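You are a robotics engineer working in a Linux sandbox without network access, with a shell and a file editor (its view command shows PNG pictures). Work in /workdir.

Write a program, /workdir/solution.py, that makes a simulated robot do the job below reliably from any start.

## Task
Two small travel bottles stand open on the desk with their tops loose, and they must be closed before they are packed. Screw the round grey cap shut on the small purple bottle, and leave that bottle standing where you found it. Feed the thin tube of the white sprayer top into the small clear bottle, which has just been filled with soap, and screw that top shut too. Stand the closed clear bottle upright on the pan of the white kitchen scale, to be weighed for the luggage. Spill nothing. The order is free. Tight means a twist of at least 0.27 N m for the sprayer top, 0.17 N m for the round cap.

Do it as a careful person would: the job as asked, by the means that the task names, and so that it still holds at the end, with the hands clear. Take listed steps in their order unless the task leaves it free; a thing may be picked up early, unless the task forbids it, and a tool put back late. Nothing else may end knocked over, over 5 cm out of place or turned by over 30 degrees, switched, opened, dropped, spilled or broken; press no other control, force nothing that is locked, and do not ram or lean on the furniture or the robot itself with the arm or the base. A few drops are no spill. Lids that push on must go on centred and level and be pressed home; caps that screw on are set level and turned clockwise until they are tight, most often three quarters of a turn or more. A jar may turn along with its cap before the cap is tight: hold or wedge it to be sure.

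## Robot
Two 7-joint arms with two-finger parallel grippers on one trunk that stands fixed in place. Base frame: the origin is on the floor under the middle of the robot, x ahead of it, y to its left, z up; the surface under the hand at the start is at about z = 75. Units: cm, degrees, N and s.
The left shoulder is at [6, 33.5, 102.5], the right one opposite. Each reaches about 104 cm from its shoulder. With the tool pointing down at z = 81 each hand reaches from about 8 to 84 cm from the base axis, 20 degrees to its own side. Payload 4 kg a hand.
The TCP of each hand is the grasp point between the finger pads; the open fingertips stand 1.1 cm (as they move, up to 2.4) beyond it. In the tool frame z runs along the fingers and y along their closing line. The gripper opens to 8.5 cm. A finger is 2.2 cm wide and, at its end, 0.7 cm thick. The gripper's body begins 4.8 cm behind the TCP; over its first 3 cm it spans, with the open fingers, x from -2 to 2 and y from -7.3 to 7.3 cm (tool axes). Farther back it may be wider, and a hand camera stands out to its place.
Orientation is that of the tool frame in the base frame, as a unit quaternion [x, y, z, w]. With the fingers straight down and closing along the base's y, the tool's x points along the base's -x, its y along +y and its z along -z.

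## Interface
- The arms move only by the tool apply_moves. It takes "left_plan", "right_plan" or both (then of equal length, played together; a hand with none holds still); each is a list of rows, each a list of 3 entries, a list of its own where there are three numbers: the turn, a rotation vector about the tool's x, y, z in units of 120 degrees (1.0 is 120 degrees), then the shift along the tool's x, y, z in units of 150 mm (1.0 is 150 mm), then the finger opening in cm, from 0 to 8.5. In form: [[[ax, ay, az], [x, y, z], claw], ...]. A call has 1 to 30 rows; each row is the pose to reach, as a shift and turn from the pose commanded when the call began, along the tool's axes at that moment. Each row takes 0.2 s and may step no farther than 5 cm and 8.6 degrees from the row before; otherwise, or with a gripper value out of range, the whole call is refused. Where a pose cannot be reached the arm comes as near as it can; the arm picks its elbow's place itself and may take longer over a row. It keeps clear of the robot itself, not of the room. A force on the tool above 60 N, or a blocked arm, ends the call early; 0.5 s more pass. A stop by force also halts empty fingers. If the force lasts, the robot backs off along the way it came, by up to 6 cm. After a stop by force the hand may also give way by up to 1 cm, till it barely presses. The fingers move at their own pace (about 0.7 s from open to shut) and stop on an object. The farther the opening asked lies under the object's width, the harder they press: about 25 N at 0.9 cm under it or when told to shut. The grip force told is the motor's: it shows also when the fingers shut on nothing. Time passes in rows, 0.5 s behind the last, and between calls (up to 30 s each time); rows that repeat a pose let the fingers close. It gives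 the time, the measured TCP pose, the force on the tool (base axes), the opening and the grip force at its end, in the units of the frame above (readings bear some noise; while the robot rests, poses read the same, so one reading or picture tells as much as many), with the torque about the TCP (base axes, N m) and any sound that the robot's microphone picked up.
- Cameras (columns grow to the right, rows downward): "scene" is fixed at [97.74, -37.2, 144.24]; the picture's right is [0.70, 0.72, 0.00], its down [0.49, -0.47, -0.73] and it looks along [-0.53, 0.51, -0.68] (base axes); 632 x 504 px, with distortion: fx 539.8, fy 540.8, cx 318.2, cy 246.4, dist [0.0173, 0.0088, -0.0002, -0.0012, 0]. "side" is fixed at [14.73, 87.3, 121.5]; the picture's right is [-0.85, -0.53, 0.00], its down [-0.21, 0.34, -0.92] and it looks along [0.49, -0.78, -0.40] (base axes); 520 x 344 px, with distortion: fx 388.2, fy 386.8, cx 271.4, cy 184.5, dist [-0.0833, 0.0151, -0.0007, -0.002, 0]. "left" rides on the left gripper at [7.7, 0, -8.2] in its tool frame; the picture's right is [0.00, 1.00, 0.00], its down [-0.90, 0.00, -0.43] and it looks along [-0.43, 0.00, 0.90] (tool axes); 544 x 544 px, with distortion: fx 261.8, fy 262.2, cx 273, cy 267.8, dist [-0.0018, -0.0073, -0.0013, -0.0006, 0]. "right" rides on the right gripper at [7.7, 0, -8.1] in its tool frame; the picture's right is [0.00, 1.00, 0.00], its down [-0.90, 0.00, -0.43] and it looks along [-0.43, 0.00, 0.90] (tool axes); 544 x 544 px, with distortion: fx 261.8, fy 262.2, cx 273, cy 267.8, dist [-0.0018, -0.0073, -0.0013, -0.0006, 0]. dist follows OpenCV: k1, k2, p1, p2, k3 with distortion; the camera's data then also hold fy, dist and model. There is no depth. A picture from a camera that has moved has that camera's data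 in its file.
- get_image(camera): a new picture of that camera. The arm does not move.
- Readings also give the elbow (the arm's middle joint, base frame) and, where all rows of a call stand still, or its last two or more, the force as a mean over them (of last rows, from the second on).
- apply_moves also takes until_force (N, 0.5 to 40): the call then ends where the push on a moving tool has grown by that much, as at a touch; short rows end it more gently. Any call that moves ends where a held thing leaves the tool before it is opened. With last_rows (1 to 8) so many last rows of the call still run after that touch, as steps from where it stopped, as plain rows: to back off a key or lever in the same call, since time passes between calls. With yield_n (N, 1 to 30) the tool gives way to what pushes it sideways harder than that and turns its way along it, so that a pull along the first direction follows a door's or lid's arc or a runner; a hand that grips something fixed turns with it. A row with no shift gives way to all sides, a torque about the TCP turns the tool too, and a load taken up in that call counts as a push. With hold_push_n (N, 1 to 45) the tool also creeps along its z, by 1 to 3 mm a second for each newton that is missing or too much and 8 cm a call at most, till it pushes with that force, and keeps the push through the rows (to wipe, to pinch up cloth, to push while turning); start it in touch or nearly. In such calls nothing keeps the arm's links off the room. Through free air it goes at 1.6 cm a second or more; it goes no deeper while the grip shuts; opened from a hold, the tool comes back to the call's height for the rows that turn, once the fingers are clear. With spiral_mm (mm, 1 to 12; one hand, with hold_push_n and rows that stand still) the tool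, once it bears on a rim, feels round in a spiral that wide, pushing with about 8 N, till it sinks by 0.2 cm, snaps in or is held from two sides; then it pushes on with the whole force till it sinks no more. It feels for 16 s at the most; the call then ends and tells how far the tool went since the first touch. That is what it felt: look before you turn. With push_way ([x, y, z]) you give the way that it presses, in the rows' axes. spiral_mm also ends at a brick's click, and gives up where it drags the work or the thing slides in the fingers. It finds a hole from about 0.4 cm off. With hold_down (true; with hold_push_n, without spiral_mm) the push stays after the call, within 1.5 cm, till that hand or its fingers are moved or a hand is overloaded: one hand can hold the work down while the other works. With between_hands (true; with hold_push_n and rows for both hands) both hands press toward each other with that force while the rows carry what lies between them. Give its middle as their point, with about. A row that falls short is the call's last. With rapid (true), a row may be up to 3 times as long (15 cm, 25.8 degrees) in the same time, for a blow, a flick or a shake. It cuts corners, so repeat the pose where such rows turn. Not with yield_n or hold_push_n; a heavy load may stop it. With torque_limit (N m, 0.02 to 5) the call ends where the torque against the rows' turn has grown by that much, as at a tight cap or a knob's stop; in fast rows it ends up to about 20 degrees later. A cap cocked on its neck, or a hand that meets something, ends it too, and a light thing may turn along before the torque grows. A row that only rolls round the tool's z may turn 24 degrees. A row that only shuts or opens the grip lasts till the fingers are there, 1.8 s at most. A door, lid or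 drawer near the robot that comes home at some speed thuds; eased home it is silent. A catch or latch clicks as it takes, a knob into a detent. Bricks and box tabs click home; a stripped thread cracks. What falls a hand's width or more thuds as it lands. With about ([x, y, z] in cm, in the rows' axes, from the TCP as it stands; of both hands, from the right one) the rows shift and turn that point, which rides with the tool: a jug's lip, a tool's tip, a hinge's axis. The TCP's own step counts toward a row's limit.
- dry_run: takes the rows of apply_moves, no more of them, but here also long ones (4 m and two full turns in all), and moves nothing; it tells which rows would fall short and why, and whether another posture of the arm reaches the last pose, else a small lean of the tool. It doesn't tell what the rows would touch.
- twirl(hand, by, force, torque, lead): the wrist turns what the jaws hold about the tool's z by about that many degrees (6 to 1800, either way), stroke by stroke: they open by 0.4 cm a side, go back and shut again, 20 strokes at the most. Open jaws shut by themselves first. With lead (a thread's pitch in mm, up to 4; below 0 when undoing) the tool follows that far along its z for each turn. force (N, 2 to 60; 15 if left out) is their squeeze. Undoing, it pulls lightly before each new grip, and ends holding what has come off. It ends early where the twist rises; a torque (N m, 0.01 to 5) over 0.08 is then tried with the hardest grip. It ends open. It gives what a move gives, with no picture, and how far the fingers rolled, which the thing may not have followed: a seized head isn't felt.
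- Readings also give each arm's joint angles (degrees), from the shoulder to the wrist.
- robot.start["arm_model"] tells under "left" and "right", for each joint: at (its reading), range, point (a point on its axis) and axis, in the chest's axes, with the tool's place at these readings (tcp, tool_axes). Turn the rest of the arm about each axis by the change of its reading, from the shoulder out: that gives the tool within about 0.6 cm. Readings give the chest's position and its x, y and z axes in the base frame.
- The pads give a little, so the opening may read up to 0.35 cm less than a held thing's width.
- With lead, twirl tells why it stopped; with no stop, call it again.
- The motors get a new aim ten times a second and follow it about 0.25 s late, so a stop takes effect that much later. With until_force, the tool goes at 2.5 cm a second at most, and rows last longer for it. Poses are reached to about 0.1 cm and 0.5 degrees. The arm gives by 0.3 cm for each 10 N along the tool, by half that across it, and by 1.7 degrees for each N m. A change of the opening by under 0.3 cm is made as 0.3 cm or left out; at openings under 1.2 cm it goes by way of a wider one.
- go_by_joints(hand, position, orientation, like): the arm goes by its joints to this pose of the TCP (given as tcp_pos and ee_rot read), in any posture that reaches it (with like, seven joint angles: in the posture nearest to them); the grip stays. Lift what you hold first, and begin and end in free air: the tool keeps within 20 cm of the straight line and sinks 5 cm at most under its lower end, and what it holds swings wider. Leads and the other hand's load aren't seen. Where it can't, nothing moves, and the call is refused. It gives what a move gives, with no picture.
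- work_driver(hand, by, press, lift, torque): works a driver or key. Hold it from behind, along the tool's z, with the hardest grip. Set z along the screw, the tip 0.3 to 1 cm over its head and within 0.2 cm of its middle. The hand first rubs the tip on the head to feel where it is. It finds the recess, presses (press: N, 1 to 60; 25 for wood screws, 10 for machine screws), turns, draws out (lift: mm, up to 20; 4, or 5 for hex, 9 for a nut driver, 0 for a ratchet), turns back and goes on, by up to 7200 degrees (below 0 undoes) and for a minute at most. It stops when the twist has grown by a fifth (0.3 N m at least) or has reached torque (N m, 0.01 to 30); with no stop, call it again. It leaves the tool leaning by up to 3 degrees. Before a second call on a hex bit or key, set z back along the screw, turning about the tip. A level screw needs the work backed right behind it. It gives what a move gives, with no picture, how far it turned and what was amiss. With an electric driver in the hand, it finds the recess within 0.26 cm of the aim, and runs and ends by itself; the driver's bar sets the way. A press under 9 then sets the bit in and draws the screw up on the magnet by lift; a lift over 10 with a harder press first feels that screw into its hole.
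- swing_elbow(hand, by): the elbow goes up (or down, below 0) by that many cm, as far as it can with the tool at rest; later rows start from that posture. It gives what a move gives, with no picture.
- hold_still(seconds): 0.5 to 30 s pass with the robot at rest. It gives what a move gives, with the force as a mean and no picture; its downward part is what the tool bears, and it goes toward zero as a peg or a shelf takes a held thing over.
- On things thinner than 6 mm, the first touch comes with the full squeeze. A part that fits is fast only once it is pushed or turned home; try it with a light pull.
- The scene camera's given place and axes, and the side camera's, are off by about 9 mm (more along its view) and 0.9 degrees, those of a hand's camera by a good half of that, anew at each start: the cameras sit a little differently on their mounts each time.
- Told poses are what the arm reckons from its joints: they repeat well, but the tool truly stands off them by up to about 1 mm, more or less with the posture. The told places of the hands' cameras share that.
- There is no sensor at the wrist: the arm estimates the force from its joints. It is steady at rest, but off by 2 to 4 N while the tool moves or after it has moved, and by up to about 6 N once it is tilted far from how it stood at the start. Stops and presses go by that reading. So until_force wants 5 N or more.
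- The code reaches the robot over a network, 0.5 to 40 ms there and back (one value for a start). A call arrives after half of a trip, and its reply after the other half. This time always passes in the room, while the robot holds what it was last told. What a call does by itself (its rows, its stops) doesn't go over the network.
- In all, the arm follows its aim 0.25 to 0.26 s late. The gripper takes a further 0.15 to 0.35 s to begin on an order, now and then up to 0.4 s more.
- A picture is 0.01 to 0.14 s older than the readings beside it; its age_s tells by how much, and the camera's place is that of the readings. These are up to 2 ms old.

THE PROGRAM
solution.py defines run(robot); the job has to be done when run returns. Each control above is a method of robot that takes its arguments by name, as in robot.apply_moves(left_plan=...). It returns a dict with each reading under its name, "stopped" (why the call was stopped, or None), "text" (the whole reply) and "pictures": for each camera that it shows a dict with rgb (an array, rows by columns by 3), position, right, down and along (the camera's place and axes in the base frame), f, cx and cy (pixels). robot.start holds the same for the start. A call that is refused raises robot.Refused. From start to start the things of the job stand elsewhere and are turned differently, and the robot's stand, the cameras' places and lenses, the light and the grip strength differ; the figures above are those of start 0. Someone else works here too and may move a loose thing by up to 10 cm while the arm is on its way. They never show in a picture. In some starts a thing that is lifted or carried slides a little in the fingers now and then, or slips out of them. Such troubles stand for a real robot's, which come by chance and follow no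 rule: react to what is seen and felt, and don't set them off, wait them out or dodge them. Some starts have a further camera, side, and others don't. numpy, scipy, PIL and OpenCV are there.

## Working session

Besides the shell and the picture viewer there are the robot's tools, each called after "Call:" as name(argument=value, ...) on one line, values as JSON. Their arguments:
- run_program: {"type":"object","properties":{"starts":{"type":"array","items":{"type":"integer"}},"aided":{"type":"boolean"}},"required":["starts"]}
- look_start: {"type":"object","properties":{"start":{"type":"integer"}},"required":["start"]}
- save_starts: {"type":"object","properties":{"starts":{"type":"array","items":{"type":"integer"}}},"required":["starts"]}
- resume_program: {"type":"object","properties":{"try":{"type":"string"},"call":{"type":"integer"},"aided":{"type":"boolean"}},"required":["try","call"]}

Start 0 reads:
t: 0.0
left_tcp_pos: [41.23, 20.33, 110.96]
left_ee_rot: [0.001, 1.0, 0.0, 0.0]
left_wrist_force: [0.0, 0.0, 0.0]
left_wrist_torque: [0.0, 0.0, 0.0]
left_opening: 8.51
left_finger_force: 0.0
left_joint angles: [2.4, 9.4, -20.8, 85.2, 3.3, 86.1, 156.9]
left_elbow: [12.69, 33.3, 143.99]
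right_tcp_pos: [44.75, -10.51, 106.47]
right_ee_rot: [0.0, 1.0, 0.0, -0.001]
right_wrist_force: [0.0, 0.0, 0.0]
right_wrist_torque: [0.0, 0.0, 0.0]
right_opening: 8.51
right_finger_force: 0.0
right_joint angles: [14.3, 20.9, -23.3, 79.0, 8.2, 81.7, 142.6]
right_elbow: [20.5, -29.9, 141.91]
chest position: [-0.01, -0.01, 102.47]
chest axes: [[1.0, -0.0002, 0.0], [0.0002, 1.0, 0.0], [0.0, 0.0, 1.0]]
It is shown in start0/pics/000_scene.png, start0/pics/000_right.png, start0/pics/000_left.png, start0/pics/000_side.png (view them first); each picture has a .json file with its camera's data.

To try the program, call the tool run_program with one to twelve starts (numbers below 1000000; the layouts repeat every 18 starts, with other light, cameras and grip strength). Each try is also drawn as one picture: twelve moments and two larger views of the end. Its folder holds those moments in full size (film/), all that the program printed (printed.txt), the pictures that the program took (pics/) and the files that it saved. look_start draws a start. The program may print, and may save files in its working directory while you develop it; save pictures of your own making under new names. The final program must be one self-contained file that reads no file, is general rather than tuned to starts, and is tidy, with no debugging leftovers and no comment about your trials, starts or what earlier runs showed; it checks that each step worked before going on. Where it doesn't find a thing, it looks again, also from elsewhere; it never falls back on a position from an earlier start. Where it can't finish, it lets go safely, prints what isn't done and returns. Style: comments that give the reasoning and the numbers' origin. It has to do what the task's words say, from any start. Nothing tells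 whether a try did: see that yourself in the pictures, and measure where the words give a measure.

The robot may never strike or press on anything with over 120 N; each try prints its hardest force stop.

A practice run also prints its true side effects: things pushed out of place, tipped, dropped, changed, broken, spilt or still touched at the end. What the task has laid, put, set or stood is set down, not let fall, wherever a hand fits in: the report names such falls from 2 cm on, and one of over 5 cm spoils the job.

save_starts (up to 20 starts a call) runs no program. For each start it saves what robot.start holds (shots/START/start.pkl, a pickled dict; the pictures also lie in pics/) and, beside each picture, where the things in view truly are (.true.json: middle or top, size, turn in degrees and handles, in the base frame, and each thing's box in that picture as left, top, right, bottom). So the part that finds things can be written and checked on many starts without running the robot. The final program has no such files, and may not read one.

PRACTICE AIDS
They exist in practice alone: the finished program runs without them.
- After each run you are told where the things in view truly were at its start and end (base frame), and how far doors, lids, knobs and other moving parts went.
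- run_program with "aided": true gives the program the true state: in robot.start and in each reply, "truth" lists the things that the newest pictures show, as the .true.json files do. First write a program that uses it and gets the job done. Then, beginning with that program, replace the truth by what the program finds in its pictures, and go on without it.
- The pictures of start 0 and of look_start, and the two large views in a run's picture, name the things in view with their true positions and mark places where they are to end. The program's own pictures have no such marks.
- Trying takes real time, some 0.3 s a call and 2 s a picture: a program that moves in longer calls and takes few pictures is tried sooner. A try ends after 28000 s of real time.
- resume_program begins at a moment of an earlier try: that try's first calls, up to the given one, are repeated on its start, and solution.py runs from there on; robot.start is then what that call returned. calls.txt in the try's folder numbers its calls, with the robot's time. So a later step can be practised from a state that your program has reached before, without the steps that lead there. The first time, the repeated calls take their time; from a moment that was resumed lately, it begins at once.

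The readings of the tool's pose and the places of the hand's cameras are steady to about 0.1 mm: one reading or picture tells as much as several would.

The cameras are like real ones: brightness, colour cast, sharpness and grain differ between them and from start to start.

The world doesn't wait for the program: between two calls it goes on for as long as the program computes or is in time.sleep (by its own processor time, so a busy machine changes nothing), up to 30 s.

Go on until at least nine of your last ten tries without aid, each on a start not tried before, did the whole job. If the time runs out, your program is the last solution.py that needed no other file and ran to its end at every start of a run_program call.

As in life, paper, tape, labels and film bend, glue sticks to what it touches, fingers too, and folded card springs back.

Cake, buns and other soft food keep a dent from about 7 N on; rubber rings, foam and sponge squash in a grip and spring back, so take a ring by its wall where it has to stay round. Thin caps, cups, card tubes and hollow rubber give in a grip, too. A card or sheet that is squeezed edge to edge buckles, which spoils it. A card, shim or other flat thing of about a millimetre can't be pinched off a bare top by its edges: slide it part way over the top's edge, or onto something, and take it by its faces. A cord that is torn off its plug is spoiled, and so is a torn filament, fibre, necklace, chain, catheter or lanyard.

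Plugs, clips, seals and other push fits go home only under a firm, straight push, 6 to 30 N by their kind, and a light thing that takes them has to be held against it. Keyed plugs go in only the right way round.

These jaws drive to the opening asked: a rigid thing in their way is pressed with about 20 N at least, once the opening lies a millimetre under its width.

```bash
cd /workdir; ls -laR . | head -60; cat start0/pics/*.json; nproc; free -g; python3 -c "import numpy, scipy, cv2, PIL; print(numpy.__version__, scipy.__version__, cv2.__version__, PIL.__version__)"; python3 --version; pip list 2>/dev/null
```

```text
.:
total 16
drwxr-xr-x  4 agent agent 4096 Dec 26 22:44 .
drwxr-xr-x 22 root  root  4096 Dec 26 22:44 ..
drwxr-xr-x  2 agent agent 4096 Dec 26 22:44 pics
drwxr-xr-x  3 agent agent 4096 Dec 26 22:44 start0

./pics:
total 8
drwxr-xr-x 2 agent agent 4096 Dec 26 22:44 .
drwxr-xr-x 4 agent agent 4096 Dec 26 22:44 ..

./start0:
total 12
drwxr-xr-x 3 agent agent 4096 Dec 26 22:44 .
drwxr-xr-x 4 agent agent 4096 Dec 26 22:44 ..
drwxr-xr-x 2 agent agent 4096 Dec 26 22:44 pics

./start0/pics:
total 1488
drwxr-xr-x 2 agent agent   4096 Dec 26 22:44 .
drwxr-xr-x 3 agent agent   4096 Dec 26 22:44 ..
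-rw-r--r-- 1 agent agent    274 Jan  1  1970 000_left.json
-rw-r--r-- 1 agent agent 414121 Jan  1  1970 000_left.png
-rw-r--r-- 1 agent agent    273 Jan  1  1970 000_right.json
-rw-r--r-- 1 agent agent 397512 Jan  1  1970 000_right.png
-rw-r--r-- 1 agent agent    273 Jan  1  1970 000_scene.json
-rw-r--r-- 1 agent agent 422824 Jan  1  1970 000_scene.png
-rw-r--r-- 1 agent agent    274 Jan  1  1970 000_side.json
-rw-r--r-- 1 agent agent 252053 Jan  1  1970 000_side.png
{"position": [33.43, 20.42, 119.2], "right": [0.0013, 1.0, -0.0004], "down": [0.9023, -0.001, 0.4311], "along": [0.4311, -0.0009, -0.9023], "f": 261.8, "cx": 273.0, "cy": 267.8, "fy": 262.2, "dist": [-0.0018, -0.0073, -0.0013, -0.0006, 0], "model": "radial", "age_s": 0.041}{"position": [37.14, -10.45, 114.54], "right": [0.0004, 1.0, -0.0009], "down": [0.903, 0.0001, 0.4297], "along": [0.4297, -0.001, -0.903], "f": 261.8, "cx": 273.0, "cy": 267.8, "fy": 262.2, "dist": [-0.0018, -0.0073, -0.0013, -0.0006, 0], "model": "radial", "age_s": 0.043}{"position": [97.74, -37.2, 144.24], "right": [0.6974, 0.7167, 0.0], "down": [0.4875, -0.4744, -0.733], "along": [-0.5253, 0.5112, -0.6803], "f": 539.8, "cx": 318.2, "cy": 246.4, "fy": 540.8, "dist": [0.0173, 0.0088, -0.0002, -0.0012, 0], "model": "radial", "age_s": 0.081}{"position": [14.73, 87.3, 121.5], "right": [-0.8477, -0.5305, 0.0], "down": [-0.2126, 0.3397, -0.9162], "along": [0.4861, -0.7766, -0.4008], "f": 388.2, "cx": 271.4, "cy": 184.5, "fy": 386.8, "dist": [-0.0833, 0.0151, -0.0007, -0.002, 0], "model": "radial", "age_s": 0.108}2
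               total        used        free      shared  buff/cache   available
Mem:               3           0           3           0           0           3
Swap:              0           0           0
2.3.5 1.16.1 4.12.0 12.3.0
Python 3.13.15
```

View /workdir/start0/pics/000_scene.png

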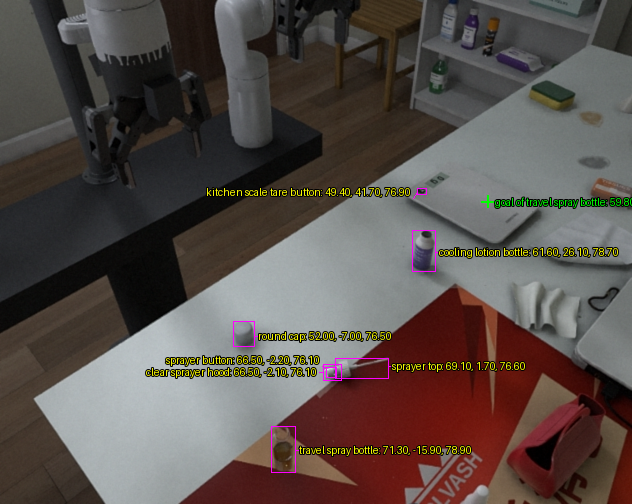

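View /workdir/start0/pics/000_right.png

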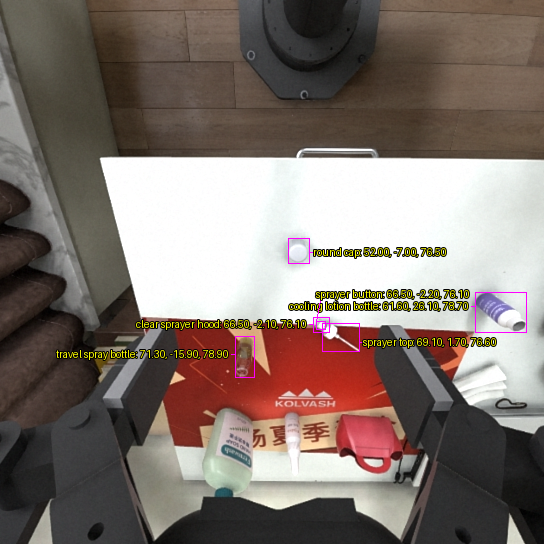

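View /workdir/start0/pics/000_left.png

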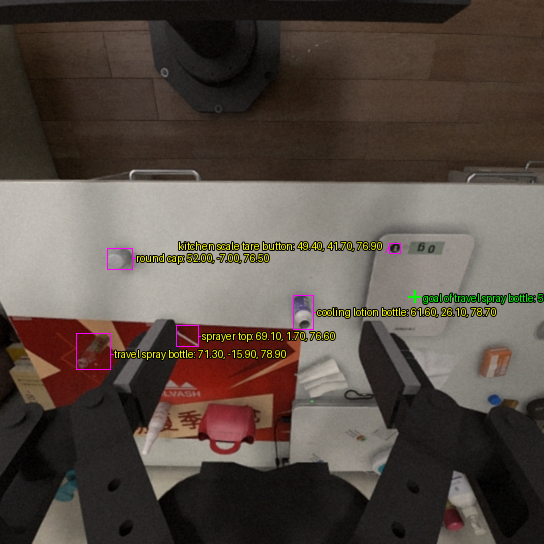

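View /workdir/start0/pics/000_side.png

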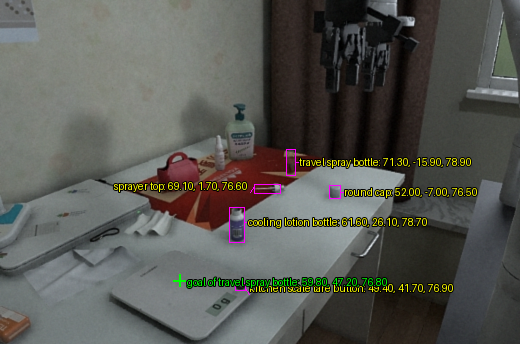

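Call:
save_starts(starts=[0,1,2,3,4,5,6,7,8,9,10,11,12,13,14,15,16,17])

```text
shots/0: start.pkl, pics/000_scene.true.json, pics/000_right.true.json, pics/000_left.true.json, pics/000_side.true.json
shots/1: start.pkl, pics/000_scene.true.json, pics/000_right.true.json, pics/000_left.true.json, pics/000_side.true.json
shots/2: start.pkl, pics/000_scene.true.json, pics/000_right.true.json, pics/000_left.true.json, pics/000_side.true.json
shots/3: start.pkl, pics/000_scene.true.json, pics/000_right.true.json, pics/000_left.true.json, pics/000_side.true.json
shots/4: start.pkl, pics/000_scene.true.json, pics/000_right.true.json, pics/000_left.true.json, pics/000_side.true.json
shots/5: start.pkl, pics/000_scene.true.json, pics/000_right.true.json, pics/000_left.true.json, pics/000_side.true.json
shots/6: start.pkl, pics/000_scene.true.json, pics/000_right.true.json, pics/000_left.true.json, pics/000_side.true.json
shots/7: start.pkl, pics/000_scene.true.json, pics/000_right.true.json, pics/000_left.true.json, pics/000_side.true.json
shots/8: start.pkl, pics/000_scene.true.json, pics/000_right.true.json, pics/000_left.true.json, pics/000_side.true.json
shots/9: start.pkl, pics/000_scene.true.json, pics/000_right.true.json, pics/000_left.true.json, pics/000_side.true.json
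shots/10: start.pkl, pics/000_scene.true.json, pics/000_right.true.json, pics/000_left.true.json, pics/000_side.true.json
shots/11: start.pkl, pics/000_scene.true.json, pics/000_right.true.json, pics/000_left.true.json, pics/000_side.true.json
shots/12: start.pkl, pics/000_scene.true.json, pics/000_right.true.json, pics/000_left.true.json, pics/000_side.true.json
shots/13: start.pkl, pics/000_scene.true.json, pics/000_right.true.json, pics/000_left.true.json, pics/000_side.true.json
shots/14: start.pkl, pics/000_scene.true.json, pics/000_right.true.json, pics/000_left.true.json, pics/000_side.true.json
shots/15: start.pkl, pics/000_scene.true.json, pics/000_right.true.json, pics/000_left.true.json, pics/000_side.true.json
shots/16: start.pkl, pics/000_scene.true.json, pics/000_right.true.json, pics/000_left.true.json, pics/000_side.true.json
shots/17: start.pkl, pics/000_scene.true.json, pics/000_right.true.json, pics/000_left.true.json, pics/000_side.true.json
```

```bash
cd /workdir; ls shots/0/pics; cat shots/0/pics/000_scene.true.json; echo; cat shots/0/pics/000_right.true.json; echo; python3 -c "
import pickle
s=pickle.load(open('shots/0/start.pkl','rb'))
for k,v in s.items():
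    if k=='pictures':
        for c,p in v.items(): print(c,{a:(b.shape if a=='rgb' else b) for a,b in p.items()})
    else: print(k,v)
"
```

```text
000_left.json
000_left.png
000_left.true.json
000_right.json
000_right.png
000_right.true.json
000_scene.json
000_scene.png
000_scene.true.json
000_side.json
000_side.png
000_side.true.json
{"time_s": 0.0, "things": [{"name": "cooling lotion bottle", "centre": [61.6, 26.1, 78.7], "size": [3.2, 3.2, 7.5], "yaw": -15.0, "tilt": 0, "foot_top_z": [75.0, 82.5], "box": [412, 230, 435, 271]}, {"name": "travel spray bottle", "centre": [71.3, -15.9, 78.9], "size": [2.9, 2.9, 7.8], "yaw": -140.0, "tilt": 0, "foot_top_z": [75.0, 82.8], "box": [271, 426, 295, 472]}, {"name": "kitchen scale pan", "top": [59.8, 47.2, 76.8], "size": [14.6, 14.0], "yaw": -90.0}, {"name": "round cap", "centre": [52.0, -7.0, 76.5], "size": [3.1, 3.0, 3.1], "yaw": -90.0, "tilt": 0, "foot_top_z": [75.0, 78.1], "box": [233, 321, 254, 346]}, {"name": "clear sprayer hood", "centre": [66.5, -2.1, 76.1], "size": [2.0, 1.9, 2.4], "yaw": -24.0, "tilt": 97, "foot_top_z": [74.6, 77.6], "box": [323, 364, 341, 380]}, {"name": "sprayer button", "centre": [66.5, -2.2, 76.1], "handles": [[66.1, -2.7, 76.0]], "moves": "slides", "axis": [0.56, 0.82, 0.12], "now": -0.0, "shut_open": [0.0, 0.4], "box": [326, 367, 336, 377]}, {"name": "sprayer top", "centre": [69.1, 1.7, 76.6], "size": [2.5, 2.4, 7.9], "yaw": -24.0, "tilt": 97, "foot_top_z": [74.5, 78.8], "box": [335, 358, 388, 378]}, {"name": "kitchen scale tare button", "centre": [49.4, 41.7, 76.9], "handles": [[49.4, 41.7, 77.1]], "moves": "slides", "axis": [0.0, 0.0, -1.0], "now": -0.0, "shut_open": [0.0, 0.2], "box": [417, 188, 426, 194]}]}
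{"time_s": 0.0, "things": [{"name": "cooling lotion bottle", "centre": [61.6, 26.1, 78.7], "size": [3.2, 3.2, 7.5], "yaw": -15.0, "tilt": 0, "foot_top_z": [75.0, 82.5], "box": [475, 292, 526, 332]}, {"name": "travel spray bottle", "centre": [71.3, -15.9, 78.9], "size": [2.9, 2.9, 7.8], "yaw": -140.0, "tilt": 0, "foot_top_z": [75.0, 82.8], "box": [235, 336, 254, 377]}, {"name": "kitchen scale pan", "top": [59.8, 47.2, 76.8], "size": [14.6, 14.0], "yaw": -90.0}, {"name": "round cap", "centre": [52.0, -7.0, 76.5], "size": [3.1, 3.0, 3.1], "yaw": -90.0, "tilt": 0, "foot_top_z": [75.0, 78.1], "box": [288, 238, 309, 263]}, {"name": "clear sprayer hood", "centre": [66.5, -2.1, 76.1], "size": [2.0, 1.9, 2.4], "yaw": -24.0, "tilt": 97, "foot_top_z": [74.6, 77.6], "box": [313, 317, 329, 332]}, {"name": "sprayer button", "centre": [66.5, -2.2, 76.1], "handles": [[66.1, -2.7, 76.0]], "moves": "slides", "axis": [0.56, 0.82, 0.12], "now": -0.0, "shut_open": [0.0, 0.4], "box": [316, 321, 325, 329]}, {"name": "sprayer top", "centre": [69.1, 1.7, 76.6], "size": [2.5, 2.4, 7.9], "yaw": -24.0, "tilt": 97, "foot_top_z": [74.5, 78.8], "box": [322, 323, 359, 351]}, {"name": "kitchen scale tare button", "centre": [49.4, 41.7, 76.9], "handles": [[49.4, 41.7, 77.1]], "moves": "slides", "axis": [0.0, 0.0, -1.0], "now": -0.0, "shut_open": [0.0, 0.2]}]}
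stopped None
text t: 0.0
left_tcp_pos: [41.23, 20.33, 110.96]
left_ee_rot: [0.001, 1.0, 0.0, 0.0]
left_wrist_force: [0.0, 0.0, 0.0]
left_wrist_torque: [0.0, 0.0, 0.0]
left_opening: 8.51
left_finger_force: 0.0
left_joint angles: [2.4, 9.4, -20.8, 85.2, 3.3, 86.1, 156.9]
left_elbow: [12.69, 33.3, 143.99]
right_tcp_pos: [44.75, -10.51, 106.47]
right_ee_rot: [0.0, 1.0, 0.0, -0.001]
right_wrist_force: [0.0, 0.0, 0.0]
right_wrist_torque: [0.0, 0.0, 0.0]
right_opening: 8.51
right_finger_force: 0.0
right_joint angles: [14.3, 20.9, -23.3, 79.0, 8.2, 81.7, 142.6]
right_elbow: [20.5, -29.9, 141.91]
chest position: [-0.01, -0.01, 102.47]
chest axes: [[1.0, -0.0002, 0.0], [0.0002, 1.0, 0.0], [0.0, 0.0, 1.0]]
t 0.0
left_tcp_pos [41.23, 20.33, 110.96]
left_ee_rot [0.001, 1.0, 0.0, 0.0]
left_wrist_force [0.0, 0.0, 0.0]
left_wrist_torque [0.0, 0.0, 0.0]
left_opening 8.51
left_finger_force 0.0
left_joint angles [2.4, 9.4, -20.8, 85.2, 3.3, 86.1, 156.9]
left_elbow [12.69, 33.3, 143.99]
right_tcp_pos [44.75, -10.51, 106.47]
right_ee_rot [0.0, 1.0, 0.0, -0.001]
right_wrist_force [0.0, 0.0, 0.0]
right_wrist_torque [0.0, 0.0, 0.0]
right_opening 8.51
right_finger_force 0.0
right_joint angles [14.3, 20.9, -23.3, 79.0, 8.2, 81.7, 142.6]
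right_elbow [20.5, -29.9, 141.91]
chest position [-0.01, -0.01, 102.47]
chest axes [[1.0, -0.0002, 0.0], [0.0002, 1.0, 0.0], [0.0, 0.0, 1.0]]
scene {'position': array([ 97.74, -37.2 , 144.24]), 'right': array([0.6974, 0.7167, 0.    ]), 'down': array([ 0.4875, -0.4744, -0.733 ]), 'along': array([-0.5253,  0.5112, -0.6803]), 'f': 539.8, 'cx': 318.2, 'cy': 246.4, 'fy': 540.8, 'dist': array([ 0.0173,  0.0088, -0.0002, -0.0012,  0.    ]), 'model': 'radial', 'age_s': 0.081, 'rgb': (504, 632, 3)}
right {'position': array([ 37.14, -10.45, 114.54]), 'right': array([ 4.e-04,  1.e+00, -9.e-04]), 'down': array([9.030e-01, 1.000e-04, 4.297e-01]), 'along': array([ 0.4297, -0.001 , -0.903 ]), 'f': 261.8, 'cx': 273.0, 'cy': 267.8, 'fy': 262.2, 'dist': array([-0.0018, -0.0073, -0.0013, -0.0006,  0.    ]), 'model': 'radial', 'age_s': 0.043, 'rgb': (544, 544, 3)}
left {'position': array([ 33.43,  20.42, 119.2 ]), 'right': array([ 1.3e-03,  1.0e+00, -4.0e-04]), 'down': array([ 0.9023, -0.001 ,  0.4311]), 'along': array([ 4.311e-01, -9.000e-04, -9.023e-01]), 'f': 261.8, 'cx': 273.0, 'cy': 267.8, 'fy': 262.2, 'dist': array([-0.0018, -0.0073, -0.0013, -0.0006,  0.    ]), 'model': 'radial', 'age_s': 0.041, 'rgb': (544, 544, 3)}
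side {'position': array([ 14.73,  87.3 , 121.5 ]), 'right': array([-0.8477, -0.5305,  0.    ]), 'down': array([-0.2126,  0.3397, -0.9162]), 'along': array([ 0.4861, -0.7766, -0.4008]), 'f': 388.2, 'cx': 271.4, 'cy': 184.5, 'fy': 386.8, 'dist': array([-0.0833,  0.0151, -0.0007, -0.002 ,  0.    ]), 'model': 'radial', 'age_s': 0.108, 'rgb': (344, 520, 3)}
arm_model {'left': {'at': [2.43, 9.37, -20.75, 85.17, 3.32, 86.07, 156.92], 'range': [[-175.0, 175.0], [-126.0, 126.0], [-175.0, 175.0], [2.0, 145.0], [-175.0, 175.0], [-117.0, 117.0], [-175.0, 175.0]], 'point': [[6.0, 33.0, -12.84], [6.02, 33.54, 0.0], [9.47, 34.03, 20.76], [12.65, 33.3, 41.55], [31.52, 24.54, 40.16], [41.23, 20.37, 39.43], [41.22, 20.35, 22.68]], 'axis': [[0.0, 0.0, -1.0], [0.0423, 0.9991, 0.0], [0.1627, -0.0069, 0.9867], [0.3889, 0.9195, -0.0577], [0.9173, -0.3922, -0.0687], [0.3932, 0.9195, 0.0001], [-0.0001, 0.0001, -1.0]], 'slides': [False, False, False, False, False, False, False], 'tcp': [41.22, 20.35, 8.48], 'tool_axes': [[-1.0, 0.0012, 0.0001], [0.0012, 1.0, 0.0001], [-0.0001, 0.0001, -1.0]]}, 'right': {'at': [14.32, 20.94, -23.31, 79.05, 8.19, 81.73, 142.55], 'range': [[-175.0, 175.0], [-126.0, 126.0], [-175.0, 175.0], [2.0, 145.0], [-175.0, 175.0], [-117.0, 117.0], [-175.0, 175.0]], 'point': [[6.0, -33.0, -12.84], [6.13, -33.52, 0.0], [13.58, -32.28, 19.65], [20.49, -29.91, 39.39], [36.49, -16.86, 36.46], [44.8, -10.48, 34.93], [44.77, -10.47, 18.18]], 'axis': [[0.0, 0.0, 1.0], [-0.2474, 0.9689, 0.0], [-0.3463, -0.0884, -0.934], [-0.5853, 0.7984, 0.1414], [-0.7856, -0.6016, 0.1448], [-0.6079, 0.794, 0.0004], [0.001, 0.0003, 1.0]], 'slides': [False, False, False, False, False, False, False], 'tcp': [44.76, -10.47, 3.98], 'tool_axes': [[-1.0, 0.0001, 0.001], [0.0001, 1.0, -0.0003], [-0.001, -0.0003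, -1.0]]}}
```

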